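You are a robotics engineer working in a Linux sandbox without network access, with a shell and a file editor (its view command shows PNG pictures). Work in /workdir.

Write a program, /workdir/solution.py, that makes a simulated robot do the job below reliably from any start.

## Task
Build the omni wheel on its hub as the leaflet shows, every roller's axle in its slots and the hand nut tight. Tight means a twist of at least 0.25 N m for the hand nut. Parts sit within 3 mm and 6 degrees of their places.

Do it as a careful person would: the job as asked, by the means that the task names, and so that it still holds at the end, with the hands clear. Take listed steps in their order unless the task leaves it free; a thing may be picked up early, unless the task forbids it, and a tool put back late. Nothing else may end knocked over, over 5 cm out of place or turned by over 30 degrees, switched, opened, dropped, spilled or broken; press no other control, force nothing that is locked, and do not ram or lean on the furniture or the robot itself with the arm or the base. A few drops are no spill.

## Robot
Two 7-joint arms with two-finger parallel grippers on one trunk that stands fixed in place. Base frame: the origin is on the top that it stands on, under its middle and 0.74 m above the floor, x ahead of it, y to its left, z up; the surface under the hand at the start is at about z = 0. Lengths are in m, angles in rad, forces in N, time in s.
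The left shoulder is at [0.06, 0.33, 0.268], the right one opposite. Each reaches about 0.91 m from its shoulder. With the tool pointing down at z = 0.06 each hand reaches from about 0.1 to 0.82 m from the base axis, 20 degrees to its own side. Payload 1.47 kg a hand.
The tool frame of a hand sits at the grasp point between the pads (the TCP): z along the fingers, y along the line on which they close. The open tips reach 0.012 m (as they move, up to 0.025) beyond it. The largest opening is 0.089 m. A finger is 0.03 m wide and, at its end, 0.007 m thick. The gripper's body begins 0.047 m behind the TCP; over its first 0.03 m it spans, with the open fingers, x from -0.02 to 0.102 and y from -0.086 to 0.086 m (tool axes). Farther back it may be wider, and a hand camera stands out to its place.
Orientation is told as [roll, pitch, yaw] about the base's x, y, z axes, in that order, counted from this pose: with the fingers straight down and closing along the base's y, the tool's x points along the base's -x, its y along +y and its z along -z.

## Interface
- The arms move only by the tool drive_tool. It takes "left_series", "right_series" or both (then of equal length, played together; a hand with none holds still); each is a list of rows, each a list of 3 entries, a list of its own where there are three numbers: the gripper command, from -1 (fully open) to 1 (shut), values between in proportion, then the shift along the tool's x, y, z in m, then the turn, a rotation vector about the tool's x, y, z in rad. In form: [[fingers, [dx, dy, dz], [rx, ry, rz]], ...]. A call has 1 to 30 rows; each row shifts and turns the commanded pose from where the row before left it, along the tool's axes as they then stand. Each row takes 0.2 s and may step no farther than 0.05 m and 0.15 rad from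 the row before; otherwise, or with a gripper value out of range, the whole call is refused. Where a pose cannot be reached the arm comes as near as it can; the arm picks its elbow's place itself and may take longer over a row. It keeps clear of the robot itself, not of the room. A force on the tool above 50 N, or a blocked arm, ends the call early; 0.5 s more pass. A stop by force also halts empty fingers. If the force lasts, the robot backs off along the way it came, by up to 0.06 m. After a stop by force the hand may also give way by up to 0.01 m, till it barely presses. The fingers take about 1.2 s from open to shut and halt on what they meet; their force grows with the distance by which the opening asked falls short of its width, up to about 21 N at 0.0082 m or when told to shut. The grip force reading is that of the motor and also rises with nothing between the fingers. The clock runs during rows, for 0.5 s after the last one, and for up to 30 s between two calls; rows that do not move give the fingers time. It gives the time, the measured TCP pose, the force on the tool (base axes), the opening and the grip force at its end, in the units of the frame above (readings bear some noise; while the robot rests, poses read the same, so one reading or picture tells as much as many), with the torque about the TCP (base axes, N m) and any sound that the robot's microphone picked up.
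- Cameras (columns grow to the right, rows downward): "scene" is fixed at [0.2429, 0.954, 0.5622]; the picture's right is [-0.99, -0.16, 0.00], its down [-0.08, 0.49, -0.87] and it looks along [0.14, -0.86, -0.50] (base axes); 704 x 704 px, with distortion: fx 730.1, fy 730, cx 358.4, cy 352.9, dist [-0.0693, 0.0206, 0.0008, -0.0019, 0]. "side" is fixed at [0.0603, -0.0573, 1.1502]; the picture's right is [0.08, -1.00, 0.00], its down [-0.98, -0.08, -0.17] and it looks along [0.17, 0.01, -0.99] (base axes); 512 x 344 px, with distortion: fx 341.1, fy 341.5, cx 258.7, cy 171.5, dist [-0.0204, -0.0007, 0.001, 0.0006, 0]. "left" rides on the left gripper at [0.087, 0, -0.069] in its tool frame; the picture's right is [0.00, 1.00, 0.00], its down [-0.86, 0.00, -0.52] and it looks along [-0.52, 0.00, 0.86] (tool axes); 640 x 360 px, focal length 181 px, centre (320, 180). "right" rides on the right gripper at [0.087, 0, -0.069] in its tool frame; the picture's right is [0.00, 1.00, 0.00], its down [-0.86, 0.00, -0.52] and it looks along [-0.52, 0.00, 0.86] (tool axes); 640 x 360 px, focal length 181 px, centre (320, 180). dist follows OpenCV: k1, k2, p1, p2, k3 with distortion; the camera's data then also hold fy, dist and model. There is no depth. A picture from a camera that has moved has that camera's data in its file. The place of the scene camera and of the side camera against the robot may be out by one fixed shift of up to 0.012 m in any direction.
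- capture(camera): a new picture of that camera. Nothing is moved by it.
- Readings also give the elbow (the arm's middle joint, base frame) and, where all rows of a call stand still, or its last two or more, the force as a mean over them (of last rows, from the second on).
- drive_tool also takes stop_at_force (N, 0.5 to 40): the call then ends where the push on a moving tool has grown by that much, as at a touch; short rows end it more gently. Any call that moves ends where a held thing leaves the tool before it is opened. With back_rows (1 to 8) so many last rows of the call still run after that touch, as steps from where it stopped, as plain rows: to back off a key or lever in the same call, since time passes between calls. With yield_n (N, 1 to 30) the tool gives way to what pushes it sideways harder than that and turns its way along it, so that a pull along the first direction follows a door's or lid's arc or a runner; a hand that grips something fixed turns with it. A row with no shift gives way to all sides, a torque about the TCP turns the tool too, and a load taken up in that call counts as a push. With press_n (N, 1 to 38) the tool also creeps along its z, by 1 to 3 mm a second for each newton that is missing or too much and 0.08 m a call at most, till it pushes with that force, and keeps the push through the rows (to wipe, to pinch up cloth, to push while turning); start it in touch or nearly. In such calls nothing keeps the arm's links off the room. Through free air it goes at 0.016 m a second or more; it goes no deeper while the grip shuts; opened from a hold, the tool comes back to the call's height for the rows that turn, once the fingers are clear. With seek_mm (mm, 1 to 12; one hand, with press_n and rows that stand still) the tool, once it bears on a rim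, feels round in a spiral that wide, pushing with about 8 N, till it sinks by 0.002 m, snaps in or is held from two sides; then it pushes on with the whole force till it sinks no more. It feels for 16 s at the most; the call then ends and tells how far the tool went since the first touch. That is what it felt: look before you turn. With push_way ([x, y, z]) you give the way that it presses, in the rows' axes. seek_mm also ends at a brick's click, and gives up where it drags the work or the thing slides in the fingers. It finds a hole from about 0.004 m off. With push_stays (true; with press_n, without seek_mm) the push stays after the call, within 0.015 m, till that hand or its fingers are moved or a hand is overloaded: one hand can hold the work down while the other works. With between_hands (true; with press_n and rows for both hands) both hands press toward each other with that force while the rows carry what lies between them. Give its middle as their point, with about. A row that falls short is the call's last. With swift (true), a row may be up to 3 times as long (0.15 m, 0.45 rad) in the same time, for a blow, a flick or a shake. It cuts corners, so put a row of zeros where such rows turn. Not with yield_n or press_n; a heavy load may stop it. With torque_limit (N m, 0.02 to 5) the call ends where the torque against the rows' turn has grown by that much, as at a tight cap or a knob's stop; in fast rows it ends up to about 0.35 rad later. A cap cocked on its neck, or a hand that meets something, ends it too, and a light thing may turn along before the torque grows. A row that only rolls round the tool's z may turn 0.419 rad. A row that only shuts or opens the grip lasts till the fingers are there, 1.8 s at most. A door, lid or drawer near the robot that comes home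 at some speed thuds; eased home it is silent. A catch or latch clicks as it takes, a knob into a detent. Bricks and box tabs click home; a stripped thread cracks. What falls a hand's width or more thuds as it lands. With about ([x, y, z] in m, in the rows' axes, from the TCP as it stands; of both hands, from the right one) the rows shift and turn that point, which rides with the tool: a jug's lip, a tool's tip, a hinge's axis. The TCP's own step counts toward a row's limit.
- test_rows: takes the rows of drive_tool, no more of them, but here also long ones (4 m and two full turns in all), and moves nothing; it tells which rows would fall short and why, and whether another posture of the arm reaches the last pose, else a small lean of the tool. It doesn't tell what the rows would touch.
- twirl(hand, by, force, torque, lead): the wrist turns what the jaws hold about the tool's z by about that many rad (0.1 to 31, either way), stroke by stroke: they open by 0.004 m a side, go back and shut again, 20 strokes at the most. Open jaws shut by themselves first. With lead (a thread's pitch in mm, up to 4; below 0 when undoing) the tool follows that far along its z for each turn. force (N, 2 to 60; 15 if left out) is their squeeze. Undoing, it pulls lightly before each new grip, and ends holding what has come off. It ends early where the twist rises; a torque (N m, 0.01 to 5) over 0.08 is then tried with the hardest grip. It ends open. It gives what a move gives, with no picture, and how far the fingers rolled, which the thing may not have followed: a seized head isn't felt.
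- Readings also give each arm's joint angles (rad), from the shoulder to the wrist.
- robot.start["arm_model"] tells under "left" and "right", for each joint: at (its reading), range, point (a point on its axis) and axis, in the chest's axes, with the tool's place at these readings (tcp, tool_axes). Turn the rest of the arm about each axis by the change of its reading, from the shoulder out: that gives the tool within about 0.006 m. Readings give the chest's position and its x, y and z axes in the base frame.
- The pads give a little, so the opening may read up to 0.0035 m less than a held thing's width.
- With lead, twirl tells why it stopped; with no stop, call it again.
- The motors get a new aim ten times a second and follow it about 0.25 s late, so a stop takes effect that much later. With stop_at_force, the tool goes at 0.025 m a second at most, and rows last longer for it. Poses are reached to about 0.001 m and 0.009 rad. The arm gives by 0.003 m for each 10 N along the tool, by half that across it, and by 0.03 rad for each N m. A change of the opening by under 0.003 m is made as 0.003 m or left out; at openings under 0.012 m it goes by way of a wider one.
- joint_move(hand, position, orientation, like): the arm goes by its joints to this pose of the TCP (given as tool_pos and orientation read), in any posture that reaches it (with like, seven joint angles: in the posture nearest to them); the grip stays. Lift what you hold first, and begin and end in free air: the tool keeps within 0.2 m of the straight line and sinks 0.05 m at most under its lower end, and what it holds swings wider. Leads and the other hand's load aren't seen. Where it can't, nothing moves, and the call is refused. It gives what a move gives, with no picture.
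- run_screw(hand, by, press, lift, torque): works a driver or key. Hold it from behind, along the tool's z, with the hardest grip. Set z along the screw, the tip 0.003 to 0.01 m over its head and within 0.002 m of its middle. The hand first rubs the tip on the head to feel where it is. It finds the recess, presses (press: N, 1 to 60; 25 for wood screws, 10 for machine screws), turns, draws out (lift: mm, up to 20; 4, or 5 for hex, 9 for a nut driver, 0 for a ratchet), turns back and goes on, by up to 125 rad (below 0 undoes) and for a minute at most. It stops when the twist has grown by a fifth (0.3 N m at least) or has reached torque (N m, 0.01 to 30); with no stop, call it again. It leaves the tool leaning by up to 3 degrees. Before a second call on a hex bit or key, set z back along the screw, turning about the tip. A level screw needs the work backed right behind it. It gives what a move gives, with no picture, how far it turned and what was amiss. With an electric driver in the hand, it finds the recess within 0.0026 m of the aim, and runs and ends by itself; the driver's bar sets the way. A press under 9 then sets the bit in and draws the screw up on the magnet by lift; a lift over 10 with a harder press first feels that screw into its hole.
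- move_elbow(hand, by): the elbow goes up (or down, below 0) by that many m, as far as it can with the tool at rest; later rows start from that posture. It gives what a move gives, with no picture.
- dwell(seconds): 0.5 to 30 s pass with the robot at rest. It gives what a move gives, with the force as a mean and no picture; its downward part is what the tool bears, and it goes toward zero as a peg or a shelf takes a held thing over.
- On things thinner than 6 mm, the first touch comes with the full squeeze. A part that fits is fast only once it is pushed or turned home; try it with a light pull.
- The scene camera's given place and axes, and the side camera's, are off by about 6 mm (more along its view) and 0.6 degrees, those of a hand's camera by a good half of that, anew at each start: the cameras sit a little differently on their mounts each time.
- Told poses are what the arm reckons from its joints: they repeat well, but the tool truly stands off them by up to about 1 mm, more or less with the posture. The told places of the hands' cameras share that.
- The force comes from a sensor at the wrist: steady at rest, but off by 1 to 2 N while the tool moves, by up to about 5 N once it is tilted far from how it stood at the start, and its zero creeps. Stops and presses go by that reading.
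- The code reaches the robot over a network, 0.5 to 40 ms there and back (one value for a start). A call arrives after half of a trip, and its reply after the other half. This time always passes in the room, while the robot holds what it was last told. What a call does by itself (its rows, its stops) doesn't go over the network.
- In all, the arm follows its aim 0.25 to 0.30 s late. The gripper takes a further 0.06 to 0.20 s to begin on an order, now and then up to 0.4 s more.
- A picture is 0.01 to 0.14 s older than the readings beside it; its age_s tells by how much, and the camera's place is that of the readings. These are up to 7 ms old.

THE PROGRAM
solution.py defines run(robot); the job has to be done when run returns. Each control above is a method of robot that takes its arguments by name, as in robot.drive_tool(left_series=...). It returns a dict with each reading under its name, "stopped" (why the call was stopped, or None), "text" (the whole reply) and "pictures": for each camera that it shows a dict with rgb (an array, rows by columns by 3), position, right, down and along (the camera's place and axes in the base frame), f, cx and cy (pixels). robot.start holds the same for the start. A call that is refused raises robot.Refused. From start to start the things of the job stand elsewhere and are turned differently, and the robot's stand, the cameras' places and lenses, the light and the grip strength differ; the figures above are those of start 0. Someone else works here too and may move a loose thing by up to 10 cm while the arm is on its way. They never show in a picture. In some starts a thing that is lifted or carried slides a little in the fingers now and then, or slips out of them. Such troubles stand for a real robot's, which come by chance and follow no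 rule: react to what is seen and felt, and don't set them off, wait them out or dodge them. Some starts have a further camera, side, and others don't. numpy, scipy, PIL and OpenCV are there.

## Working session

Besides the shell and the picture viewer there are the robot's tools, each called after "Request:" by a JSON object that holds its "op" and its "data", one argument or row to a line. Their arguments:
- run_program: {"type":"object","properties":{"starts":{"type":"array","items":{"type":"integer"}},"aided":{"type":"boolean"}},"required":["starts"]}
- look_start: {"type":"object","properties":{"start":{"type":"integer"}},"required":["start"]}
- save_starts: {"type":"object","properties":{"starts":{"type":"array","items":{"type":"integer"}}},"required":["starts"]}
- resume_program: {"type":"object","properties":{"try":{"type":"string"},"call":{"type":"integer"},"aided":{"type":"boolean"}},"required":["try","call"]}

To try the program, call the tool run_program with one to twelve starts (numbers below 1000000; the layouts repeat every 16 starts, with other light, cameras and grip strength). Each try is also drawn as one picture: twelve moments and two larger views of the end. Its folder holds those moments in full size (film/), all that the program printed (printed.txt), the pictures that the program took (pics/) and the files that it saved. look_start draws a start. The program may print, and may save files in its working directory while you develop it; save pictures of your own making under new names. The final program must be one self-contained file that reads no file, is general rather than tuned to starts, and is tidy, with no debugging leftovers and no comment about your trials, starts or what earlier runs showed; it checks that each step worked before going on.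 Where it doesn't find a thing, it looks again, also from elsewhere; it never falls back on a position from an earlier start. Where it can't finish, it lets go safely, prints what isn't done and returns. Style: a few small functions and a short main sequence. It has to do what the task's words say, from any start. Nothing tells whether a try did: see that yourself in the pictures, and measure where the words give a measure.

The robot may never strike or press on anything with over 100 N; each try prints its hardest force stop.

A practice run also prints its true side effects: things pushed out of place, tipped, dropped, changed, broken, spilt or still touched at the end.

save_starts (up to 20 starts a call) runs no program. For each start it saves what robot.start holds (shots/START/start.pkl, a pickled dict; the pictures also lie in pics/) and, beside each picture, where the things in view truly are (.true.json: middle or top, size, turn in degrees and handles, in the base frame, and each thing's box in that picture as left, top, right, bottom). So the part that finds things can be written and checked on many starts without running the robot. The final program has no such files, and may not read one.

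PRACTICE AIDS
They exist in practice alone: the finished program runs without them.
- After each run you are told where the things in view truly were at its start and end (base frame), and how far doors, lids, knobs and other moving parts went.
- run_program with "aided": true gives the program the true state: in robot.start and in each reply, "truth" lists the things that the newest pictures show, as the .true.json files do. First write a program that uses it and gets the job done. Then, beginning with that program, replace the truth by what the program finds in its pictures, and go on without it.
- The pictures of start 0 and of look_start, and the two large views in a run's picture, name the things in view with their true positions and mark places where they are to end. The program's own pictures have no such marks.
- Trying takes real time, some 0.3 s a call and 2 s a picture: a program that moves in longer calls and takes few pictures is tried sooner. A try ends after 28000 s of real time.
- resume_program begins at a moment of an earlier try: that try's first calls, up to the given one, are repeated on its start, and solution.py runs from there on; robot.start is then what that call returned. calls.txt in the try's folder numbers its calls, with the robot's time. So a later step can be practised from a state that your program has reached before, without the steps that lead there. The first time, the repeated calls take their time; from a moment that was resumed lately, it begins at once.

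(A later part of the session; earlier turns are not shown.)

```bash
cd /workdir && cat dev/head.py dev/shapes.py dev/vision.py
```

```text
"""Builds the omni wheel: spider, four rollers, double spider, four rollers, top spider, washer, hand nut."""
from dataclasses import dataclass
from itertools import product

import cv2
import numpy as np
from numpy import pi
from numpy.linalg import inv, norm
from scipy.ndimage import map_coordinates
from scipy.spatial.transform import Rotation

UP = np.array([0.0, 0.0, 1.0])
DOWN = np.diag([-1.0, 1.0, -1.0, 1.0])
CRUISE = 0.16


class Mishap(Exception):
    """A step did not work; it can be tried again."""


class Unfinished(Exception):
    """The job cannot be carried on."""


# ---------------------------------------------------------------- poses

def pose(position, rotation=np.eye(3)):
    T = np.eye(4)
    T[:3, :3], T[:3, 3] = rotation, position
    return T


def turn(vector):
    return Rotation.from_rotvec(vector).as_matrix()


def shift(x=0.0, y=0.0, z=0.0):
    return pose([x, y, z])


def spin(x=0.0, y=0.0, z=0.0):
    return pose([0, 0, 0], turn([x, y, z]))


def flat(x, y, z=0.0, yaw=0.0):
    return shift(x, y, z) @ spin(z=yaw)


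def twist(v):
    return pose(v[:3], turn(v[3:]))


def untwist(T):
    return np.r_[T[:3, 3], Rotation.from_matrix(T[:3, :3]).as_rotvec()]


def carry(T, points):
    return np.asarray(points) @ T[:3, :3].T + T[:3, 3]


def heading(T):
    return np.arctan2(T[1, 0], T[0, 0])


def wrap(angle, period=2 * pi):
    return (angle + period / 2) % period - period / 2


def apart(A, B):
    return norm(A[:2, 3] - B[:2, 3])


def askew(A, B):
    return norm(untwist(inv(A) @ B)[3:])


# ---------------------------------------------------------------- what the things look like

def arc(radius, start=0.0, end=2 * pi, n=73):
    a = np.linspace(start, end, n)
    return np.c_[radius * np.cos(a), radius * np.sin(a)]


def box(x, y):
    return np.array([(x, -y), (x, y), (-x, y), (-x, -y), (x, -y)])


def cross_plate(phase):
    """A spider's plate: a disc with four windows."""
    corner = np.arcsin(0.02265 / 0.0606)
    quarter = np.vstack([(0.029, -0.02265), (0.029, 0.02265), arc(0.0606, corner, pi / 2 - corner, 16)])
    ring = np.vstack([quarter @ turn([0, 0, phase + k * pi / 2])[:2, :2].T for k in range(4)])
    return np.vstack([ring, ring[:1]])


def resample(chain, n, axes=3):
    """Evenly spaced points of a chain, and its direction at each, reckoned by its first columns."""
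    along = np.r_[0, np.cumsum(norm(np.diff(chain[:, :axes], axis=0), axis=1))]
    at = lambda s: np.array([np.interp(s, along, column) for column in chain.T]).T
    s = (np.arange(n) + 0.5) * along[-1] / n
    ahead = (at(s + along[-1] * 1e-4) - at(s - along[-1] * 1e-4))[:, :axes]
    return at(s), ahead / norm(ahead, axis=1)[:, None]


def edge(chain, n, wall=0.0):
    """Samples (place, direction, height of the wall below) of the edge of a face that lies left of the chain."""
    return np.c_[*resample(np.array(chain), n), np.full(n, wall)]


def rim(chain, z, wall, n):
    return edge(np.c_[chain, np.full(len(chain), z)], n, wall)


def spider_rim(phase, z, wall):
    E = rim(cross_plate(phase), z, wall, 200)
    return E[abs(norm(E[:, :2], axis=1) - 0.0523) > 0.0035]


def slab(chain, z, step=0.004):
    """Points all over a level face."""
    size = abs(chain).max()
    grid = np.mgrid[-size:size:step, -size:size:step].reshape(2, -1).T
    inside = [cv2.pointPolygonTest(chain.astype(np.float32), tuple(p), False) > 0 for p in grid]
    xy = np.vstack([grid[inside], resample(chain, int(8 * size / step) + 8)[0]])
    return np.c_[xy, np.full(len(xy), z)]


def girth(s):
    return np.sqrt(0.0616 ** 2 - s ** 2) - 0.0471


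def lathe(stations, radii, n):
    return np.vstack([np.c_[np.full(n, s), arc(r, n=n)] for s, r in zip(stations, radii)])


@dataclass(eq=False)
class Kind:
    name: str
    colour: tuple          # bounds of log brightness, red over green and green over blue, against the table
    tint: tuple            # the mix of red, green and blue in which it stands out; None for bare metal
    footprint: np.ndarray
    level: float           # the footprint's height
    period: float          # the turn after which it looks the same
    rim: np.ndarray
    solid: np.ndarray
    rest: float = 0.0      # the height of its frame when it lies on the table


def grey(darkest, lightest):
    return (darkest, -0.30, -0.42), (lightest, -0.05, -0.10)


BORE = box(0.0104, 0.0104)[::-1]
STATIONS = np.linspace(-0.0214, 0.0214, 11)
BARREL = lathe(STATIONS, girth(STATIONS) + 0.0003, 61)
LOBES = arc(1.0) * (0.0179 + 0.0014 * np.cos(np.linspace(0, 12 * pi, 73)))[:, None]
FORKS = [slab(box(0.002, 0.007), 0.026) + (x, y, 0) for x in (-0.068, -0.0165, 0.0165, 0.068)
         for y in (-0.0855, -0.0285, 0.0285, 0.0855)]
FINGER = np.vstack([edge([(0.015, 0.052, -0.0058), (0.015, 0.052, 0.0082)], 8),
                    edge([(0.0141, 0.0508, 0.0112), (0.0141, 0.048, 0.0112)], 4),
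                    edge([(0.011, 0.0451, 0.0112), (-0.012, 0.0451, 0.0112)], 10),
                    edge([(-0.0156, 0.0451, 0.0092), (-0.0156, 0.0451, -0.0088)], 8)])
PLATE = slab(box(0.055, 0.055), 0.008)
POST = np.vstack([slab(box(0.01, 0.01), 0.084), slab(arc(0.005), 0.103)])
SHEET = np.array([(0.193 * k, y, 0.265 * k) for k in np.linspace(0, 1, 34) for y in np.linspace(-0.215, 0.215, 44)])

HUB = Kind('hub', grey(-2, -0.18), (-1, 0, 0), box(0.055, 0.055), 0.008, pi / 2,
           np.vstack([rim(box(0.055, 0.055), 0.0078, 0.0078, 140), rim(arc(0.025)[::-1], 0.0362, 0.0, 50)]),
           np.vstack([PLATE, slab(arc(0.03), 0.036), POST]))
LOWER = Kind('lower spider', ((-2, -2, -2), (2, -0.3, -0.45)), (-1, 0, 1), cross_plate(0), 0.007, pi / 2,
             np.vstack([spider_rim(0, 0.009, 0.009), rim(BORE, 0.009, 0.009, 24)]), slab(cross_plate(0), 0.009))
DOUBLE = Kind('double spider', grey(0.1, 2), (0, 0, 0.6), cross_plate(pi / 4), 0.026, pi / 2,
              np.vstack([spider_rim(pi / 4, 0.026, 0.009), rim(BORE, 0.026, 0.026, 24)]),
              np.vstack([slab(cross_plate(pi / 4), 0.026), slab(cross_plate(0), 0.004)]))
TOP = Kind('top spider', ((-2, 0.22, 0.08), (2, 2, 1.2)), (1, 0, -0.7), cross_plate(pi / 4), 0.004, pi / 2,
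           np.vstack([spider_rim(pi / 4, 0.004, 0.004), rim(BORE, 0.015, 0.015, 24)]),
           np.vstack([slab(cross_plate(pi / 4), 0.004), slab(arc(0.0213), 0.015)]))
ROLLER = Kind('roller', grey(-3, -0.5), (-1, 0, 0),
              np.vstack([np.c_[STATIONS, -girth(STATIONS)], np.c_[-STATIONS, girth(STATIONS)]]), 0.016, pi, None,
              np.vstack([lathe(STATIONS, girth(STATIONS), 17), lathe([-0.029, 0.029], [0.0025] * 2, 5)]), 0.0145)
WASHER = Kind('washer', ((-0.7, -0.3, -0.5), (2, -0.04, 0.15)), None, arc(0.018), 0.007, 0.0,
              np.vstack([rim(arc(0.0176), 0.009, 0.009, 48), rim(arc(0.0056)[::-1], 0.009, 0.0, 12)]),
              slab(arc(0.018), 0.009))
NUT = Kind('hand nut', ((-2, 0.25, -0.5), (2, 2, 0.12)), (1.5, -1.5, 0), arc(0.0182), 0.012, pi / 3,
           np.vstack([rim(LOBES, 0.0173, 0.0113, 60), rim(arc(0.0046)[::-1], 0.0173, 0.0, 12)]), slab(LOBES, 0.018))
RACK = Kind('rack', grey(-0.5, 0.4), (-1, 0, 1), box(0.0785, 0.116), 0.004, pi,
            rim(box(0.0785, 0.116), 0.004, 0.004, 160), np.vstack([slab(box(0.0785, 0.116), 0.004, 0.006), *FORKS]))
BALL = Kind('ball', ((-2, -1, 0.9), (2, 0.1, 5)), None, arc(0.033), 0.037, 0.0, None,
            np.vstack([slab(arc(0.036), 0.07), slab(arc(0.072), 0.02)]))
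LEAFLET = Kind('leaflet', grey(0.0, 2), None, box(0.006, 0.21) + (0.006, 0), 0.005, 2 * pi, None, SHEET)
TRUNK = Kind('trunk', None, None, None, 0.0, 0.0, None,
             np.vstack([slab(arc(0.056), 0.055), slab(box(0.078, 0.03), 0.108), slab(arc(0.022), 0.4)]))
FINGERS = Kind('open fingers', None, (-0.35,) * 3, None, 0.0, 0.0,
               np.vstack([FINGER, FINGER * (1, -1, 1, -1, 1, -1, 1)]), None)
WOOD = (-0.9, -0.09, -0.15), (0.6, 0.12, 0.2)


@dataclass(eq=False)
class Thing:
    kind: Kind
    T: np.ndarray

    def points(self):
        return carry(self.T, self.kind.solid)


def tip_reach(width):
    """How far the finger tips stand beyond the TCP at this opening."""
    return np.interp(width, [0, 0.015, 0.029, 0.04, 0.057, 0.07, 0.0888],
                     [0.0244, 0.025, 0.0248, 0.0242, 0.0218, 0.0187, 0.0122])


def hand_boxes(width):
    """One half of the hand as boxes (x, x, y, y, z, z) in the tool frame."""
    y, z = width / 2, tip_reach(width)
    return np.array([(-0.015, 0.015, y, y + 0.0072, z - 0.02, z),
                     (-0.015, 0.015, y, y + 0.0125, z - 0.04, z - 0.012),
                     (-0.015, 0.015, y - 0.002, y + 0.019, z - 0.06, z - 0.035),
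                     (-0.015, 0.015, y - 0.002, y + 0.031, z - 0.075, z - 0.053),
                     (-0.015, 0.015, 0.0, y + 0.044, -0.08, z - 0.066),
                     (-0.022, 0.022, 0.0, 0.055, -0.1, -0.046),
                     (0.0, 0.104, 0.0, 0.022, -0.1, -0.047)])


# ---------------------------------------------------------------- seeing

TABLE = np.mgrid[0:0.52:0.01, -0.6:0.6:0.01, 0:1].reshape(3, 1, -1).transpose(1, 2, 0)


class View:
    """A picture of a hand's camera, with its colours taken against those of the table."""

    def __init__(self, picture, arm):
        self.arm, self.tool = arm, arm.T
        self.raw, self.width = picture['rgb'], arm.width  #dbg
        self.told = pose(picture['position'], np.array([picture[k] for k in ('right', 'down', 'along')]).T)
        self.f, self.centre = picture['f'], np.array([picture['cx'], picture['cy']]) - 0.5
        rgb = cv2.GaussianBlur(picture['rgb'].astype(np.float32), (0, 0), 0.6) + 4
        self.free = np.pad(np.ones(np.subtract(rgb.shape[:2], 6), np.float32), 3)
        for b, side in product(hand_boxes(arm.width)[:-1], (1, -1)):
            self.hide(carry(arm.T, list(product(b[:2], side * b[2:4], b[4:]))))
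        uv = self.project(TABLE)
        self.rgb = rgb / np.median(sample(rgb, uv)[sample(self.free, uv) > 0.99], axis=0)
        log = np.log(self.rgb)
        self.tones = np.dstack([log.mean(axis=2), log[..., 0] - log[..., 1], log[..., 1] - log[..., 2]])

    @property
    def T(self):
        return self.told @ self.arm.mount

    def project(self, points):
        q = carry(inv(self.T), points)
        return np.where(q[..., 2:] > 1e-3, q[..., :2] / np.maximum(q[..., 2:], 1e-3) * self.f + self.centre, -1e3)

    def hide(self, points, sparing=None):
        """Takes what these points cover out of the picture, unless they cover the place to be spared."""
        uv = self.project(points[carry(inv(self.T), points)[:, 2] > 0.005])
        if len(uv) > 2:
            hull = cv2.convexHull(np.round(uv).astype(np.int32))
            if sparing is None or cv2.pointPolygonTest(hull, tuple(self.project(sparing)), True) < -3:
                cv2.fillConvexPoly(self.free, hull, 0)
                cv2.polylines(self.free, [hull], True, 0, 4)

    def shows(self, colour):
        low, high = np.float32(colour)
        within = np.minimum(self.tones - low, high - self.tones) / np.float32([0.15, 0.08, 0.1])
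        return np.clip(within.min(axis=2) + 0.5, 0, 1)


def sample(image, uv, mode=cv2.INTER_LINEAR):
    return cv2.remap(image, uv.astype(np.float32), None, mode)


def worth(view, points):
    """How much a view tells about these places: near, steep views tell most."""
    ray = view.T[:3, 3] - points
    return sample(view.free, view.project(points)) * ray[..., 2] ** 4 / norm(ray, axis=2) ** 6


def from_above(views, colours, grid):
    """For each colour, the share of the views that show it at the grid's points."""
    shares, total = 0.0, 0.01
    for view in views:
        uv, weight = view.project(grid), worth(view, grid)
        shares = shares + weight * np.array([sample(view.shows(colour), uv) for colour in colours])
        total = total + weight
    return np.float32(shares / total)


def match(kind, yaw, own, wood, step):
    """For each cell, how well the footprint there is filled with the kind's colour and set off from the table."""
    n = int(norm(kind.footprint, axis=1).max() / step) + 8
    corners = kind.footprint @ turn([0, 0, yaw])[:2, :2].T / step + n
    inside = cv2.fillPoly(np.zeros((2 * n + 1,) * 2, np.uint8), [np.int32(corners[:, ::-1] * 16)], 1, shift=4)
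    band = abs(cv2.distanceTransform(1 - inside, cv2.DIST_L2, 5) - 3.1) < 2
    mean = lambda image, area: cv2.filter2D(image, -1, np.float32(area / area.sum()), borderType=cv2.BORDER_CONSTANT)
    return mean(own, inside) - mean(own - 0.15 * wood, band)


def candidates(kind, views, known=(), centre=(0.33, 0.0), half=(0.34, 0.7), step=0.002):
    """Scores and poses, best first, at which the kind may lie, off the known things."""
    corner = np.subtract(centre, half)
    x, y = np.mgrid[0:2 * half[0]:step, 0:2 * half[1]:step] + corner[:, None, None]
    own, wood = from_above(views, (kind.colour, WOOD), np.dstack([x, y, np.full_like(x, kind.level)]))
    yaws = np.arange(-0.2, 0.2, 0.02) if kind is LEAFLET else np.arange(0, kind.period or 0.1, pi / 24)
    scores = [match(kind, yaw, own, wood, step) for yaw in yaws]
    best, which = np.max(scores, axis=0), np.argmax(scores, axis=0)
    for thing in known:
        cells = np.int32((thing.points()[:, :2] - corner) / step)
        cv2.fillConvexPoly(best, cv2.convexHull(cells[:, ::-1].copy()), 0)
    peaks = np.argwhere((best >= cv2.dilate(best, np.ones((11, 11)))) & (best > 0.28))
    found = [(best[i, j], flat(x[i, j], y[i, j], kind.rest, yaws[which[i, j]])) for i, j in peaks]
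    return sorted(found, key=lambda pair: -pair[0])


def outline(kind, T, view):
    """Points of the thing that make edges in the picture, and the edges' outward normals there."""
    if kind is ROLLER:
        P = carry(T, BARREL)
        uv = view.project(P)
        hull = cv2.convexHull(uv.astype(np.float32), returnPoints=False)[:, 0]
        if len(hull) < 3:
            return P[:1], np.array([[1.0, 0.0]])
        points, ahead = resample(np.c_[uv, P][np.r_[hull, hull[0]]], 80, 2)
        return points[:, 2:], ahead[:, ::-1] * (1, -1)
    P = carry(T, kind.rim[:, :3])
    foot = P - kind.rim[:, 6:] * T[:3, 2]
    uv = view.project(P)
    ahead = view.project(P + 1e-4 * kind.rim[:, 3:6] @ T[:3, :3].T) - uv
    n = ahead[:, ::-1] * (-1, 1) / np.maximum(norm(ahead, axis=1), 1e-9)[:, None]
    wall = np.sum((view.project(foot) - uv) * n, axis=1)
    distinct = (wall < 0.7) | (wall > 3) & (kind is not NUT)
    return np.vstack([P[distinct], foot[wall > 3]]), np.vstack([n[distinct], n[wall > 3]])


def measure(kind, T, view, span):
    """How many pixels the nearest edge lies outside each point of the outline, and how clear that edge is."""
    P, n = outline(kind, T, view)
    uv = view.project(P)
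    steps = np.arange(-span - 0.75, span + 0.76, 0.25)
    across = uv[:, None] + steps[:, None] * n[:, None]
    profile = sample(view.rgb, across, cv2.INTER_CUBIC)
    change = profile[:, :-4] - profile[:, 4:]
    slope = change @ kind.tint if kind.tint else 0.6 * norm(change, axis=2)
    peaks = slope[:, 1:-1] * (slope[:, 1:-1] >= np.maximum(slope[:, :-2], slope[:, 2:]))
    k = np.argmax(peaks * np.exp(-0.5 * (steps[3:-3] / span) ** 2), axis=1)
    rows = np.arange(len(k))
    a, b, c = (slope[rows, k + j] for j in range(3))
    offset = steps[3:-3][k] + 0.125 * (a - c) / np.minimum(a - 2 * b + c, -1e-6)
    seen = (sample(view.free, uv[None])[0] > 0.99) | (kind is FINGERS)
    return P[seen], n[seen], offset[seen], np.clip(peaks[rows, k] / 0.06 - 0.25, 0, 1)[seen]


def misfits(kind, T, frame, view, span):
    """For each edge point its offset, its clarity, and how it moves with the frame and with the camera."""
    P, n, offset, clarity = measure(kind, T, view, span)
    q = carry(inv(view.T), P)
    g = view.f / q[:, 2:] * np.c_[n, -np.sum(n * q[:, :2], axis=1) / q[:, 2]]
    h = g @ view.T[:3, :3].T @ frame[:3, :3] * (kind is not FINGERS)
    return np.c_[offset, clarity, h, np.cross(carry(inv(frame), P), h), -g, -np.cross(q, g)]


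def fit(kind, T, views, slack, axes=None, spans=(5, 3, 2, 1.5, 1.5), calibrating=False):
    """Lays the outline on the pictures' edges. Gives the pose and the share of the outline that has an edge.

    The slack tells how far the thing may be shifted along and turned about its own axes, or the given ones.
    When calibrating, the camera's place on its hand is corrected as well, with the help of the open fingers."""
    prior, moved = np.diag(1 / np.square(np.r_[slack, np.full(6, 0.003 * calibrating)] + 1e-9)), np.zeros(12)
    for span in spans:
        frame = T if axes is None else pose(T[:3, 3], axes[:3, :3])
        rows = [misfits(kind, T, frame, view, span) for view in views]
        rows += [misfits(FINGERS, view.tool, frame, view, span) for view in views if calibrating]
        rows, step = np.vstack(rows), np.zeros(12)
        if len(rows) < 12:
            return T, 0.0
        offset, clarity, J = rows[:, 0], rows[:, 1], rows[:, 2:]
        for _ in range(6):
            weighted = J.T * 4 * clarity / (1 + ((offset - J @ step) / (0.3 * span)) ** 2)
            step = np.linalg.solve(weighted @ J + prior, weighted @ offset - prior @ moved)
        moved += step
        T = frame @ twist(step[:6]) @ inv(frame) @ T
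        views[0].arm.mount = views[0].arm.mount @ twist(step[6:])
    return T, np.mean(clarity * (abs(offset - J @ step) < 0.8))


def support(kind, T, view):
    """The share of the outline that has an edge in this view, give or take the camera's error."""
    return fit(kind, T, [view], (0.0005, 0.0005, 0.0005, 0, 0, 0), spans=(2, 1.5))[1]


def refine(kind, T, views):
    """Fits a thing that lies about at T in the views that show it best."""
    views = sorted(views, key=lambda view: -worth(view, T[None, None, :3, 3])[0, 0])[:4]
    roll, margin = (0.0, 0.05) if kind is ROLLER else (0.1, 0.15)
    slid, lifted = fit(kind, T, views, (0.006, 0.006, 0, 0, 0, 0.3), spin(z=heading(T))), (T, 0.0)
    for _ in range(4):
        lifted = fit(kind, lifted[0], views, (0.006, 0.006, 0.005, roll, 0.12, 0.3), spin(z=heading(lifted[0])))
        if max(slid[1], lifted[1]) > 0.65:
            break
    return lifted if lifted[1] > slid[1] + margin and lifted[0][2, 3] > kind.rest - 0.0015 else slid


def find(kind, views, known=(), count=1, **region):
    """The clearest things of this kind, as many as count at the most."""
    rated, things = [], []
    for score, T in candidates(kind, views, known, **region)[:count + 4]:
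        fits = [refine(kind, T @ spin(z=yaw), views) for yaw in {0, kind.period / 2} if kind not in (LEAFLET, BALL)]
        T, share = max(fits, key=lambda pair: pair[1], default=(T, 1.0))
        rated.append((score * share, Thing(kind, T)))
    for rating, thing in sorted(rated, key=lambda pair: -pair[0]):
        if rating > 0.27 and all(apart(thing.T, other.T) > 0.02 for other in things):
            things.append(thing)
    note('find', kind.name, [(round(float(r), 2), mm(t.T)) for r, t in sorted(rated, key=lambda pair: -pair[0])[:count + 1]])  #dbg
    return things[:count]



def coloured_room(kind, views, known, corner, step):
    """For each cell of a block of room, how surely it shows the kind's colour and lies over the known things."""
    cells = np.mgrid[:100, :100, :50].transpose(1, 2, 3, 0)
    room = from_above(views, [kind.colour], corner + step * cells.reshape(100, -1, 3)).reshape(100, 100, 50) ** 2
    floor = np.zeros((100, 100), np.float32)
    points = np.vstack([thing.points() + 0.009 * UP * (thing.kind is kind) for thing in known])
    i, j, k = np.clip(np.round((points - corner) / step), 0, 99).astype(int).T
    np.maximum.at(floor, (i, j), k)
    floor = cv2.morphologyEx(floor, cv2.MORPH_CLOSE, np.ones((3, 3)))
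    return np.pad((room * (cells[..., 2] >= floor[..., None]))[1:-1, 1:-1, 1:-1], 1)


def hunt(kind, views, known, centre, step=0.003, tries=400):
    """A thing of this kind that lies anyhow near the centre: random poses climb into the room that has its colour."""
    corner, random = np.r_[centre - 50 * step, -step], np.random.default_rng(0)
    room = coloured_room(kind, views, known, corner, step)
    border, ahead = resample(np.vstack([kind.footprint, kind.footprint[:1]]), 60)
    halo = np.c_[border + 0.006 * ahead[:, ::-1] * (1, -1), np.full(60, kind.level - kind.rest)]
    probes = np.vstack([halo, random.permutation(kind.solid)[:120]])

    def filling(places, turns):
        points = probes @ turns.transpose(0, 2, 1) + places[:, None]
        values = map_coordinates(room, np.moveaxis(points - corner, 2, 0) / step, order=1)
        return values[:, 60:].mean(axis=1) - HALO * values[:, :60].mean(axis=1)

    weight = np.float64(room.ravel()) ** 3 + 1e-12
    places = corner + step * np.c_[np.unravel_index(random.choice(room.size, tries, p=weight / weight.sum()), room.shape)]
    turns = turn(random.normal(0, 0.3, (tries, 3))) @ turn(random.uniform(0, 2 * pi, (tries, 1)) * UP)
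    scores = filling(places, turns)
    for size in np.geomspace(1, 0.1, 200):
        trial = places + random.normal(0, 0.01 * size, (tries, 3)), turn(random.normal(0, 0.25 * size, (tries, 3))) @ turns
        rated = filling(*trial)
        better = (rated > scores) & (trial[1][:, 2, 2] > 0.6)
        places[better], turns[better], scores[better] = trial[0][better], trial[1][better], rated[better]
    fits = []
    for _ in range(16):
        i = np.argmax(scores)
        T, share = pose(places[i], turns[i]), 0.0
        for _ in range(2):
            T, share = fit(kind, T, views, (0.005, 0.005, 0.005, 0.15, 0.15, 0.15))
        fits.append((share * filling(T[None, :3, 3], T[None, :3, :3])[0], T, share, scores[i]))
        scores[norm(places - places[i], axis=1) < 0.004] = 0
    return sorted(fits, key=lambda f: -f[0])
```

```bash
cd /workdir && cat dev/motion.py dev/plan.py
```

```text
# ---------------------------------------------------------------- moving

def lean_and_yaw(T):
    """Splits a tool pose into its lean from the vertical (a rotation vector) and its yaw."""
    axis = np.cross(UP, -T[:3, 2])
    lean = axis * np.arccos(np.clip(-T[2, 2], -1, 1)) / max(norm(axis), 1e-9)
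    R = turn(-lean) @ T[:3, :3]
    return lean, np.arctan2(-R[1, 0], -R[0, 0])


def raised(T, height):
    """The pose drawn back along the tool until it is at least this high."""
    return T @ shift(z=min(0.0, (height - T[2, 3]) / T[2, 2]))


def line(start, goal, step=0.04):
    d = goal[:3, 3] - start[:3, 3]
    r = Rotation.from_matrix(goal[:3, :3] @ start[:3, :3].T).as_rotvec()
    n = int(max(norm(d) / step, norm(r) / 0.14)) + 1
    return [pose(start[:3, 3] + d * k / n, turn(r * k / n) @ start[:3, :3]) for k in range(1, n + 1)]


class Arm:
    def __init__(self, robot, side):
        self.robot, self.side = robot, side
        self.sign = 1 if side == 'left' else -1
        self.base = np.array([0.06, 0.33 * self.sign])
        self.home = flat(0.28, 0.58 * self.sign, 0.28, 2.6 * self.sign) @ DOWN
        self.mount, self.grip, self.verdicts = np.eye(4), -1.0, {}
        self.read(robot.start)
        self.aim = self.T

    def read(self, reply):
        get = lambda name: reply[f'{self.side}_{name}']
        self.T = pose(get('tool_pos'), Rotation.from_euler('xyz', get('orientation')).as_matrix()) @ DOWN
        self.width, self.joints = get('grip_width'), get('joint angles')
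        self.reply = reply  #dbg
        return reply

    def look(self):
        return View(self.robot.capture(camera=self.side)['pictures'][self.side], self)

    def polar(self, T, wrist=pi):
        """Distance and bearing from the arm's base, height, wrist angle and lean."""
        d = T[:2, 3] - self.base
        lean, yaw = lean_and_yaw(T)
        bearing = np.arctan2(d[1], d[0])
        return np.r_[norm(d), bearing, T[2, 3], wrist + wrap(self.sign * (yaw - bearing) - wrist), lean]

    def unpolar(self, q):
        xy = self.base + q[0] * np.array([np.cos(q[1]), np.sin(q[1])])
        return pose([*xy, q[2]], turn(q[4:]) @ turn([0, 0, q[1] + self.sign * q[3]])) @ DOWN

    def route(self, goal, height=CRUISE):
        """Up to the given height, round the arm's base within the wrist's range, and down to the goal."""
        first, last = raised(self.aim, height), raised(goal, height)
        a, b = self.polar(first, self.joints[6] + pi), self.polar(last)
        d = b - a
        length = np.hypot(norm(d[[0, 2]]), max(a[0], b[0]) * d[1])
        n = int(max(length / 0.04, (abs(d[1] + self.sign * d[3]) + norm(d[4:])) / 0.14)) + 1
        return line(self.aim, first) + [self.unpolar(a + d * k / n) for k in range(1, n + 1)] + line(last, goal)

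    def series(self, path, grip):
        steps = [untwist(inv(A) @ B).tolist() for A, B in zip([self.aim] + path, path)]
        return {self.side + '_series': [[grip, step[:3], step[3:]] for step in steps]}

    def reaches(self, goal, opening):
        key = landmark(goal)
        if key not in self.verdicts:
            path = self.route(goal)
            text = self.robot.test_rows(**self.series(path[::-1][::len(path) // 8 + 1][::-1], command(opening)))['text']
            self.verdicts[key] = 'fall short' not in text or 'another posture' in text and 'would meet' not in text
            note('test', self.side, mm(goal), self.polar(goal).round(2), text[:200])  #dbg
        return self.verdicts[key]

    def shun(self, goal):
        self.verdicts[landmark(goal)] = False

    def arrive(self, reply, goal):
        """Takes note of a move's end; tells why it fell short of the goal, if it did."""
        self.read(reply)
        trouble = reply['stopped'] or next((key for key in reply if 'out of reach' in key), None)
        self.aim = self.T if trouble else goal
        if trouble: note('stopped', trouble[:110], mm(self.T), reply[self.side + '_force'], self.width)  #dbg
        return trouble

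    def drive(self, path, **options):
        for i in range(0, len(path), 30):
            rows = path[i:i + 30]
            trouble = self.arrive(self.robot.drive_tool(**self.series(rows, self.grip), **options), rows[-1])
            if trouble:
                return trouble

    def swing(self, goal):
        """Goes to the goal by the joints, into a posture with the elbow up."""
        q = self.polar(goal)
        angles = Rotation.from_matrix((goal @ DOWN)[:3, :3]).as_euler('xyz')
        try:
            trouble = self.arrive(self.robot.joint_move(
                hand=self.side, position=goal[:3, 3].tolist(), orientation=angles.tolist(),
                like=[-self.sign * q[1], -0.2, 0.0, 2.0, 0.0, 1.3, q[3] - pi]), goal)
        except self.robot.Refused:
            note('swing refused', mm(goal), q)  #dbg
            trouble = self.drive(self.route(goal, goal[2, 3]))
        if trouble:
            raise Mishap(trouble)

    def follow(self, path):
        stopped = self.drive(path)
        if stopped:
            raise Mishap(stopped)

    def move(self, goal, step=0.04):
        self.follow(line(self.aim, goal, step))

    def feel(self, goal, force=4):
        """Goes straight to the goal, or to a touch; tells how far above the goal it ends."""
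        trouble = self.drive(line(self.aim, goal, 0.003), stop_at_force=force)
        if trouble and 'force' not in trouble:
            raise Mishap(trouble)
        return self.T[2, 3] - goal[2, 3]

    def seek(self):
        """Feels round for the way down and presses the held part home."""
        self.drive([self.aim] * 2, press_n=5, seek_mm=3, push_way=(-UP @ self.aim[:3, :3]).tolist())
        self.aim = self.T

    def settle(self, goal):
        """Approaches the goal afresh till the arm's play leaves the tool right over it."""
        for _ in range(5):
            self.follow(line(self.aim, shift(0.002, 0.002, 0.003) @ goal) + [goal])
            if apart(self.T, goal) < 0.0005:
                break

    def twirl(self, by, torque):
        """Turns a nut stroke by stroke along its thread; tells why it stopped, if it did."""
        reply = self.read(self.robot.twirl(hand=self.side, by=by, torque=torque, lead=float(np.sign(by)) * 1.5))
        self.aim, self.grip = self.T, command(self.width)
        note('twirl', by, reply['stopped'], reply['fingers rolled'], mm(self.T), self.width, reply['time'])  #dbg
        return reply['stopped'] or ''

    def jaws(self, opening):
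        self.grip = command(opening)
        self.drive([self.aim])


def landmark(T):
    return tuple(np.round(np.r_[T[:3, 3] / 0.01, T[:3, 0] / 0.1, T[:3, 2] / 0.1]))


def command(opening):
    return float(np.clip(1 - 2 * opening / 0.0888, -1, 1))


# ---------------------------------------------------------------- choosing grips

@dataclass(eq=False)
class Grip:
    cost: float
    hand: np.ndarray       # the tool's pose in the part's frame
    width: float
    opening: float
    square: bool           # whether it is exact enough to fit the part


def tip_frames(kind):
    """Places for the finger tips on a part, each with its cost and whether it is a square grip."""
    for pitch, along in product((0, 0.15, -0.15, 0.3, -0.3, 0.45, -0.45), (0, 0.007, -0.007)):
        cost, leaning = 3 * abs(pitch) + 60 * abs(along), DOWN @ spin(y=pitch)
        if kind is ROLLER:
            for yaw, extra in ((pi / 2, 0), (0, 0), (pi / 6, 0.5), (-pi / 6, 0.5), (pi / 3, 1), (-pi / 3, 1)):
                yield cost + extra, spin(z=yaw) @ leaning @ shift(along, 0, 0.006), yaw == pi / 2 and pitch == 0
        else:
            floor, yaw = {DOUBLE: (0.014, pi / 4), TOP: (0.0055, 0), NUT: (0.004, pi / 3)}.get(kind, (0.0015, 0))
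            lowest = floor + 0.015 * abs(np.sin(pitch)) - along * np.sin(pitch)
            yield cost, flat(0, 0, lowest, yaw) @ leaning @ shift(along), kind is not NUT or pitch == along == 0


def grips(kind):
    for cost, tips, square in tip_frames(kind):
        x, y, z = carry(inv(tips), kind.solid).T
        between = y[(abs(x) < 0.0175) & (z < -0.001)]
        if len(between) and 0.025 < np.ptp(between) < 0.065:
            width = np.ptp(between)
            hand = tips @ shift(0, (max(between) + min(between)) / 2, -tip_reach(width))
            yield Grip(cost, hand, width, width + 0.014, square)
            yield Grip(cost + 0.7, hand, width, width + 0.007, square)


def stances(kind):
    """Turns of a part's frame that leave it the same."""
    if kind is ROLLER:
        return [spin(z=yaw) @ spin(x=roll) for yaw in (0, pi) for roll in (0, 0.15, -0.15, 0.3, -0.3, 0.45, -0.45)]
    return [spin(z=yaw) for yaw in np.arange(0, 6.2, kind.period or pi / 6)]


def clearance(tool, opening, points):
    """The least gap between the hand, on its way along its own axis, and the points or the table."""
    b = hand_boxes(opening)
    x, y, z = carry(inv(tool), points).T[:, :, None]
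    gaps = np.max([b[:, 0] - x, x - b[:, 1], b[:, 2] - abs(y), abs(y) - b[:, 3], z - b[:, 5]], axis=0)
    height = tool[2, 3] + np.min(b[:, :2] * tool[2, 0], axis=1) - b[:, 3] * abs(tool[2, 1]) + b[:, 5] * tool[2, 2]
    return min(gaps.min(initial=1.0), height.min() + 0.001)


def strain(arm, tool):
    """A guess at how awkward a pose is for the arm."""
    offset = tool[:2, 3] - arm.base
    wrist = arm.sign * (np.arctan2(-tool[1, 0], -tool[0, 0]) - np.arctan2(offset[1], offset[0])) % (2 * pi)
    reach = norm(offset - 0.3 * tool[:2, 2])
    room = min(norm(tool[:2, 3] + x * tool[:2, 0] - arm.base * (1, -1)) for x in (0, 0.06))
    return (25 * max(0, 0.25 - reach, reach - 0.68) + 40 * max(0, 0.2 - room)
            + 30 * max(0, abs(wrist - pi) - 2.65) + 10 * max(0, 0.2 - norm(offset)) * abs(wrist - pi)
            + 1.5 * norm(tool[:2, 2]))


def near(things, T, radius):
    points = np.vstack([thing.points() for thing in things])
    return points[norm(points[:, :2] - T[:2, 3], axis=1) < radius]
```

```bash
cd /workdir && cat dev/job.py
```

```text
# ---------------------------------------------------------------- the job

ORDER = [LOWER] + 4 * [ROLLER] + [DOUBLE] + 4 * [ROLLER] + [TOP, WASHER, NUT]
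STACK = {LOWER: 0.0362, DOUBLE: 0.0452, TOP: 0.0712, WASHER: 0.0862, NUT: 0.0952}    # heights of their undersides
DECKS = {LOWER: (0.0, 0.009), DOUBLE: (pi / 4, 0.026)}                               # windows' turn, top face
STUD_TOP = 0.103
TIGHT = 0.5             # N m, twice the least twist that counts as tight


class Bench:
    """The two arms and what is known of the things on the table."""

    def __init__(self, robot):
        self.robot = robot
        self.arms = [Arm(robot, 'left'), Arm(robot, 'right')]
        self.active = self.arms[0]
        self.load, self.held = None, None       # the part in the active hand, and its pose in the tool's frame
        self.fixed, self.loose, self.built = [], [], []

    def things(self, but=None):
        return [thing for thing in self.fixed + self.loose + self.built if thing is not but]

    def use(self, arm):
        """Sends the other arm home."""
        for other in self.arms:
            if other is not arm and apart(other.aim, other.home) > 0.001:
                self.active = other
                self.travel(other.home)
        self.active = arm or self.active

    def travel(self, goal):
        """Takes the hand over the things to the goal: along a level path with a load, else by the joints."""
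        arm = self.active
        sheet = np.vstack([thing.points() for thing in self.fixed if thing.kind is LEAFLET] or [np.zeros((0, 3))])
        for height in (CRUISE, 0.2, 0.25, 0.3):
            path = arm.route(goal, height)
            if min(clearance(T, 0.1, sheet) for T in path if T[2, 3] > height - 0.001) > 0.02:
                break
        if self.load or apart(arm.aim, goal) + 0.1 * askew(arm.aim, goal) < 0.1:
            return arm.follow(path)
        arm.move(raised(arm.aim, height + 0.03))
        arm.swing(raised(goal, height + 0.03))
        arm.move(goal)

    # ------------------------------------------------------------ finding the things

    def overview(self, arm, places):
        self.use(arm)
        arm.jaws(0.0888)
        views = []
        for x, y, yaw in places:
            self.travel(flat(x, y * arm.sign, 0.24, yaw * arm.sign) @ DOWN)
            views.append(arm.look())
        return views

    def calibrate(self):
        """Finds the hub, and from pictures round it where each camera truly sits and where each arm meets the hub."""
        views, hubs = [], []
        for place in ((0.3, 0.1, pi), (0.3, -0.1, 2.4), (0.4, 0.3, pi)):
            views += self.overview(self.arms[0], [place])
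            fits = [fit(HUB, T, views, (0.01, 0.01, 0.004, 0, 0, 0.1)) for _, T in candidates(HUB, views)[:4]]
            hubs = [flat(*T[:2, 3], 0.0, heading(T)) for T, share in fits if share > 0.5]
            if hubs:
                break
        else:
            raise Unfinished('the hub was not found')
        for arm in self.arms:
            self.use(arm)
            views = []
            for wrist, height in ((4.0, 0.15), (5.4, 0.19), (2.4, 0.19), (0.9, 0.15)):
                q = arm.polar(shift(z=height) @ hubs[0] @ DOWN)
                self.travel(arm.unpolar(np.r_[max(q[0], 0.23), q[1:3], wrist, q[4:]]) @ shift(-0.02))
                views.append(arm.look())
            arm.hub, share = fit(HUB, hubs[0], views, (0.01, 0.01, 0, 0, 0, 0.1), spans=(8, 6, 4, 3, 2, 1.5, 1.5),
                                 calibrating=True)
            note('calib', arm.side, mm(arm.hub), untwist(arm.mount) * 1000, share)  #dbg
            if share < 0.5:
                raise Unfinished('the hub was not seen well enough')
            hubs = [arm.hub]
        self.fixed = [Thing(HUB, hubs[0]), Thing(TRUNK, np.eye(4))]

    def survey(self, turned=0.0):
        """Looks over the whole table and lists what lies on it."""
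        places = [(0.2, 0.1, 2.6), (0.45, 0.1, pi), (0.45, 0.45, pi), (0.22, 0.52, 3.6)]
        arms = sorted(self.arms, key=lambda arm: arm is not self.active)
        views = [view for arm in arms for view in self.overview(arm, np.add(places, (0, 0, turned)))]
        for kind in (LEAFLET, RACK, BALL):
            if all(thing.kind is not kind for thing in self.fixed):
                self.fixed += find(kind, views, self.fixed)
        self.loose = self.astray()
        for kind in (LOWER, DOUBLE, TOP, ROLLER, NUT, WASHER):
            count = ORDER.count(kind) - sum(thing.kind is kind for thing in self.built + self.loose)
            if count:
                self.loose += find(kind, views, self.masks(kind), count)

    def astray(self):
        """Loose parts that lie on the wheel."""
        return [thing for thing in self.loose if thing.T[2, 3] > 0.035 and apart(thing.T, self.fixed[0].T) < 0.06]

    def masks(self, kind, but=None):
        """The things that could be mistaken for this kind."""
        alike = (HUB, TRUNK, LEAFLET, *((DOUBLE, RACK) if kind is WASHER else (kind,)))
        return [thing for thing in self.fixed + self.loose if thing.kind in alike and thing is not but] + self.built

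    def spot_again(self, thing, views):
        """Adds a close view and brings a loose thing's pose up to date; tells whether it still lies as planned."""
        planned, view = thing.T, self.active.look()
        for points in [carry(self.active.hub, PLATE)] + [other.points() for other in self.loose + self.built]:
            view.hide(points, sparing=planned[:3, 3])
        views.append(view)
        thing.T = refine(thing.kind, planned, views)[0]
        share = support(thing.kind, thing.T, view)
        note('again', mm(thing.T), untwist(inv(planned) @ thing.T) * 1000, share)  #dbg
        show(view, [(thing.kind, thing.T)], 'again' if share >= 0.4 else 'lost')  #dbg
        if share < 0.4:
            found = find(thing.kind, [view], self.masks(thing.kind, thing), centre=planned[:2, 3], half=(0.15, 0.15))
            if not found:
                raise Mishap('it is not where it was')
            thing.T = found[0].T
        return share >= 0.4 and apart(thing.T, planned) < 0.008 and askew(thing.T, planned) < 0.2

    def in_hand(self, grip):
        """Checks that the part is still held as it was taken, and allows for a slide. Gives the view."""
        arm, taken, view = self.active, self.active.T @ self.held, self.active.look()
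        T, share = fit(self.load.kind, taken, [view], (0.0005, 0, 0.004, 0.02, 0.03, 0.02), arm.T, (9, 6, 4, 2, 1.5))
        note('in hand', (inv(arm.T) @ T - self.held)[:3, 3] * 1000, untwist(inv(arm.T) @ T @ inv(self.held))[3:] * 1000, round(share, 2), arm.width)  #dbg
        show(view, [(self.load.kind, T)], 'held')  #dbg
        if abs(arm.width - grip.width) > 0.004 or share < 0.25 or askew(T, taken) > 0.12:
            raise Mishap('it has shifted in the fingers')
        if norm((T - taken)[:3, 3]) > 0.0025:
            self.held = pose(carry(inv(arm.T), T[:3, 3]), self.held[:3, :3])
        return view

    def sight_spider(self, view):
        """Where the last spider sits in its play on the post."""
        spider, post = self.spider(), carry(self.active.hub, POST)
        view.hide(np.vstack([post, np.c_[post[:, :2], np.full(len(post), spider.points()[:, 2].max())]]))
        view.hide(carry(self.active.T @ self.held, ROLLER.solid))
        T, share = fit(spider.kind, spider.T, [view], (0.001, 0.001, 0, 0, 0, 0.05))
        note('spider', untwist(inv(spider.T) @ T) * 1000, share)  #dbg
        show(view, [(spider.kind, T)], 'spider')  #dbg
        return T if share > 0.3 else spider.T

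    # ------------------------------------------------------------ planning a move

    def spider(self):
        return [thing for thing in self.built if thing.kind in DECKS][-1]

    def seats(self, kind, arm):
        """Poses, with their costs, in which a part of this kind goes on next."""
        if kind is not ROLLER:
            return [(0.0, arm.hub @ shift(z=STACK[kind]) @ stance) for stance in stances(kind)]
        spider = self.spider()
        phase, deck = DECKS[spider.kind]
        windows = [spider.T @ spin(z=phase + k * pi / 2) @ shift(0.0471, 0, deck - 0.003) for k in range(4)]
        return [(cost, window @ spin(z=way)) for window in windows for cost, way in ((0.0, pi / 2), (1.5, -pi / 2))
                if all(norm((window - thing.T)[:3, 3]) > 0.01 for thing in self.built)]

    def spots(self, thing):
        """Poses, with their costs, in which a part can be laid aside for either arm."""
        points = np.vstack([other.points()[::3, :2] for other in self.things(thing)])
        size = norm(thing.kind.solid[:, :2], axis=1).max()
        places = []
        for xy in np.mgrid[0.16:0.52:0.02, -0.3:0.3:0.02].reshape(2, -1).T:
            room = norm(points - xy, axis=1).min() - size
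            if room > 0.015:
                reach = max(abs(norm(xy - arm.base) - 0.42) for arm in self.arms)
                places.append((30 * max(0, 0.04 - room) + 10 * max(0.1, reach) + norm(xy - thing.T[:2, 3]), *xy))
        return [(cost, flat(x, y, thing.kind.rest, yaw))
                for cost, x, y in sorted(places)[:6] for yaw in np.arange(6) * pi / 3]

    def target(self, thing, hand, width, targets):
        """The easiest of the targets that the active hand reaches, and at which it has room."""
        arm = self.active
        rated = [(cost + strain(arm, T @ hand), T) for cost, T in targets]
        for cost, T in sorted(rated, key=lambda pair: pair[0]):
            tool = shift(z=0.01) @ T @ hand
            if (cost < 7 and clearance(tool, width + 0.007, near(self.things(thing), T, 0.16)) > 0.001
                    and arm.reaches(tool, width)):
                return T

    def choose(self, things, needed):
        """The easiest way to take one of these things to its seat, if it is needed, or else to a free spot."""
        kind, options = things[0].kind, []
        ways, turns = list(grips(kind)), stances(kind)
        for arm, grip in product(self.arms, ways):
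            seats = self.seats(kind, arm) if grip.square and needed else []
            onward = min((cost + strain(arm, T @ grip.hand) for cost, T in seats), default=99)
            for thing, stance in product(things, turns):
                cost = grip.cost + strain(arm, thing.T @ stance @ grip.hand) + 0.5 * (arm is not self.active)
                cost += 20 * min(apart(thing.T, arm.hub), 0.12)
                options += [(cost + onward, arm, thing, stance, grip, seats), (cost + 5, arm, thing, stance, grip, [])]
        around = {thing: near(self.things(thing), thing.T, 0.16) for thing in things}
        for cost, arm, thing, stance, grip, seats in sorted(options, key=lambda option: option[0]):
            tool = thing.T @ stance @ grip.hand
            if cost < 20 and all(clearance(tool, gap, around[thing]) > 0.002 for gap in (grip.opening, grip.width)):
                self.use(arm)
                if arm.reaches(tool, grip.opening) and arm.reaches(raised(tool, CRUISE + 0.03), grip.opening):
                    target = self.target(thing, grip.hand, grip.width, seats or self.spots(thing))
                    if target is not None:
                        thing.T = thing.T @ stance
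                        note('PLAN', kind.name, arm.side, round(cost, 1), mm(thing.T), untwist(inv(DOWN) @ grip.hand).round(2), round(grip.width, 3), round(grip.opening, 3), 'seat' if seats else 'spot', mm(target), arm.polar(tool).round(2), arm.polar(target @ grip.hand).round(2), arm.reply['time'])  #dbg
                        return thing, grip, target, bool(seats)
        raise Mishap('there is no way to take it')

    # ------------------------------------------------------------ handling

    def approach(self, thing, grip):
        """Brings the open hand over the thing, looking twice; tells whether it still lies as planned."""
        arm, views = self.active, []
        arm.jaws(grip.opening)
        overhead = raised(thing.T @ grip.hand, CRUISE + 0.03)
        lookout = overhead @ shift(-0.06)
        roomy = strain(arm, lookout) < 1 and clearance(lookout, 0.1, near(self.fixed, lookout, 0.2)) > 0.02
        self.travel(lookout if roomy and arm.reaches(lookout, grip.opening) else overhead)
        if not self.spot_again(thing, views):
            return False
        self.travel(thing.T @ grip.hand @ shift(z=-0.04))
        return self.spot_again(thing, views)

    def take(self, thing, grip):
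        arm, tool = self.active, thing.T @ grip.hand
        arm.settle(tool @ shift(z=-0.03))
        if arm.feel(tool, 5) > 0.002:
            raise Mishap('the fingers met something')
        self.load, self.held = thing, inv(arm.T) @ thing.T
        self.held[1, 3] = inv(grip.hand)[1, 3]
        arm.jaws(0.0)
        note('grasp', grip.width, arm.width, mm(arm.T), (arm.T - tool)[:3, 3] * 1000)  #dbg
        if arm.width < 0.02 or grip.square and abs(arm.width - grip.width) > 0.004:
            self.let_go(grip.opening)
            self.loose.remove(thing)
            raise Mishap('the fingers missed it')
        arm.move(shift(z=0.03) @ arm.aim, 0.015)

    def let_go(self, opening=0.0):
        arm = self.active
        arm.jaws(max(opening, arm.width + 0.007))
        self.load, self.held = None, None
        arm.move(arm.aim @ shift(z=-0.03), 0.015)

    def lay_aside(self, spot):
        tool = spot @ inv(self.held)
        self.travel(shift(z=0.03) @ tool)
        self.active.feel(shift(z=-0.004) @ tool)
        self.load.T = spot
        self.let_go()

    def lower_in_window(self, grip, seat, deck):
        """Lowers the roller into its window till the fingers almost touch the spider; gives the window's place."""
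        arm = self.active
        for nudge in (0.0, 0.0013, -0.0013):
            self.travel(pose([*arm.hub[:2, 3], deck + 0.135], (seat @ inv(self.held))[:3, :3]))
            place = self.sight_spider(self.in_hand(grip)) @ inv(self.spider().T) @ seat
            tool = place @ shift(nudge) @ inv(self.held)
            tool[2, 3] = deck + tip_reach(grip.width) + 0.0012
            arm.move(shift(z=0.08) @ tool)
            for _ in range(2):
                arm.settle(shift(z=0.018) @ tool)
                left = arm.feel(tool, 3)
                note('lowered', left * 1000, untwist(inv(tool) @ arm.T) * 1000)  #dbg
                if left < 0.002:
                    return place
        raise Mishap('it does not enter its window')

    def seat_roller(self, grip, seat):
        """Lets the roller, held by its axle's ends, down into the slots."""
        arm, deck = self.active, self.spider().points()[:, 2].max()
        place = self.lower_in_window(grip, seat, deck)
        arm.jaws(grip.width + 0.007)
        self.gauge(deck)
        self.load.T = place
        self.let_go()
        show(arm.look(), [(ROLLER, place)], 'check')  #dbg

    def gauge(self, deck):
        """Shuts the fingers just above the spider: only with the axle down in its slots do they reach the barrel."""
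        arm, tool = self.active, self.active.aim
        for opening, expected in ((0.052, 0.052), (0.036, 0.043)):
            arm.move(pose([*tool[:2, 3], deck + tip_reach(expected) + 0.0012], tool[:3, :3]))
            arm.jaws(opening)
            note('check', arm.width, (arm.T[2, 3] - deck - tip_reach(arm.width)) * 1000, arm.reply[arm.side + '_force'], arm.reply['time'])  #dbg
            if abs(arm.width - expected) > 0.003:
                raise Mishap('its axle is not in the slots')

    def level_spider(self):
        """Presses the last spider home, with a finger on either side of the post."""
        arm, spider = self.active, self.spider()
        tools = [T @ shift(z=DECKS[spider.kind][1] + tip_reach(0.03)) @ DOWN
                 for T in (arm.hub @ shift(z=STACK[spider.kind]) @ stance for stance in stances(HUB))]
        tool = min(tools, key=lambda T: strain(arm, T))
        arm.jaws(0.03)
        self.travel(shift(z=0.07) @ tool)
        arm.feel(shift(z=-0.002) @ tool)
        arm.move(shift(z=0.07) @ tool)

    def lower_on_post(self, grip, seat):
        """Brings a part with a bore down over the stud till it touches; tells how far above its seat that is."""
        arm, above = self.active, shift(z=STUD_TOP + 0.006 - seat[2, 3]) @ seat
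        if apart(arm.aim @ self.held, seat) > 0.01:
            self.travel(above @ inv(self.held))
        else:
            arm.move(above @ inv(self.held), 0.01)
        self.in_hand(grip)
        arm.settle(above @ inv(self.held))
        left = arm.feel(shift(z=-0.003) @ seat @ inv(self.held)) - 0.003
        note('lowered', left * 1000, untwist(inv(seat @ inv(self.held)) @ arm.T) * 1000)  #dbg
        return left

    def slide_on(self, grip, seat):
        """Puts a spider or the washer on the stack."""
        arm = self.active
        for _ in range(3):
            if self.lower_on_post(grip, seat) > 0.0015:
                arm.seek()
                note('sought', untwist(inv(seat @ inv(self.held)) @ arm.T) * 1000)  #dbg
            if abs((arm.T @ self.held - seat)[2, 3]) < 0.004:
                self.load.T = seat
                return self.let_go()
        raise Mishap('it does not go down the post')

    def screw_on(self, grip, seat):
        """Runs the nut down the stud, following its height by eye, till it is tight."""
        arm = self.active
        self.lower_on_post(grip, seat)
        for by in (4, 12, 12, 12, 12, 12, 12):
            stopped = arm.twirl(by, TIGHT)
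            if arm.width < grip.width:
                arm.jaws(grip.opening)
            view = arm.look()
            T, share = fit(NUT, arm.T @ self.held, [view], (0.0005, 0.0005, 0.005, 0, 0, 0.2), spans=(9, 6, 4, 2, 1.5))
            note('check', mm(T), share)  #dbg
            show(view, [(NUT, T)], 'nut')  #dbg
            if 'nothing' in stopped and share < 0.4:
                raise Mishap('it fell off the stud')
            if 'torque asked' in stopped:
                if T[2, 3] - seat[2, 3] > 0.003:
                    break
                return self.let_go()
            self.held = inv(grip.hand)
            arm.move(flat(*seat[:2, 3], max(T[2, 3], seat[2, 3]), heading(arm.T @ self.held)) @ grip.hand)
        arm.twirl(-31, 2 * TIGHT)
        if arm.width > grip.width + 0.004:
            self.let_go()
            raise Unfinished('the hand nut neither gets tight nor comes off')
        arm.jaws(0.0)
        raise Mishap('it does not run down the stud')

    def unload(self):
        """Sets down whatever is still held."""
        arm = self.active
        if self.load:
            arm.jaws(0.0)
            spot = self.target(self.load, inv(self.held), arm.width, self.spots(self.load)) if arm.width > 0.02 else None
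            self.let_go() if spot is None else self.lay_aside(spot)

    def advance(self, kind):
        """Makes one move toward fitting a part of this kind; tells whether the part is on."""
        things = self.astray() or [thing for thing in self.loose if thing.kind is kind]
        if not things:
            raise Mishap('it was not found')
        thing, grip, target, final = self.choose(things, things[0].kind is kind)
        source, goal = thing.T @ grip.hand, shift(z=0.01) @ target @ grip.hand
        try:
            if not self.approach(thing, grip):
                return False
            self.take(thing, grip)
            if not final:
                self.lay_aside(target)
                return False
            {ROLLER: self.seat_roller, NUT: self.screw_on}.get(kind, self.slide_on)(grip, target)
        except Mishap as mishap:
            self.active.shun(goal if self.load and 'out of reach' in str(mishap) else source)
            raise
        self.loose.remove(thing)
        self.built.append(thing)
        return True

    def install(self, kind):
        troubled = False
        for attempt in range(10):
            try:
                if troubled:
                    self.unload()
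                    self.survey(0.7 * (attempt % 3 - 1))
                troubled = False
                if self.advance(kind):
                    return
            except Mishap as mishap:
                print(f'{kind.name}: {mishap}')
                troubled = True
        raise Unfinished(f'the {kind.name} could not be fitted')


def run(robot):
    bench = Bench(robot)
    try:
        bench.use(None)
        bench.calibrate()
        bench.survey()
        for kind in ORDER:
            bench.install(kind)
        print('The wheel is built.')
    except (Unfinished, Mishap) as reason:
        print(f'Not finished: {reason}. Left to fit:', ', '.join(kind.name for kind in ORDER[len(bench.built):]))
    try:
        bench.unload()
        bench.use(None)
    except Mishap as mishap:
        print(f'The hands could not be drawn back: {mishap}')
```

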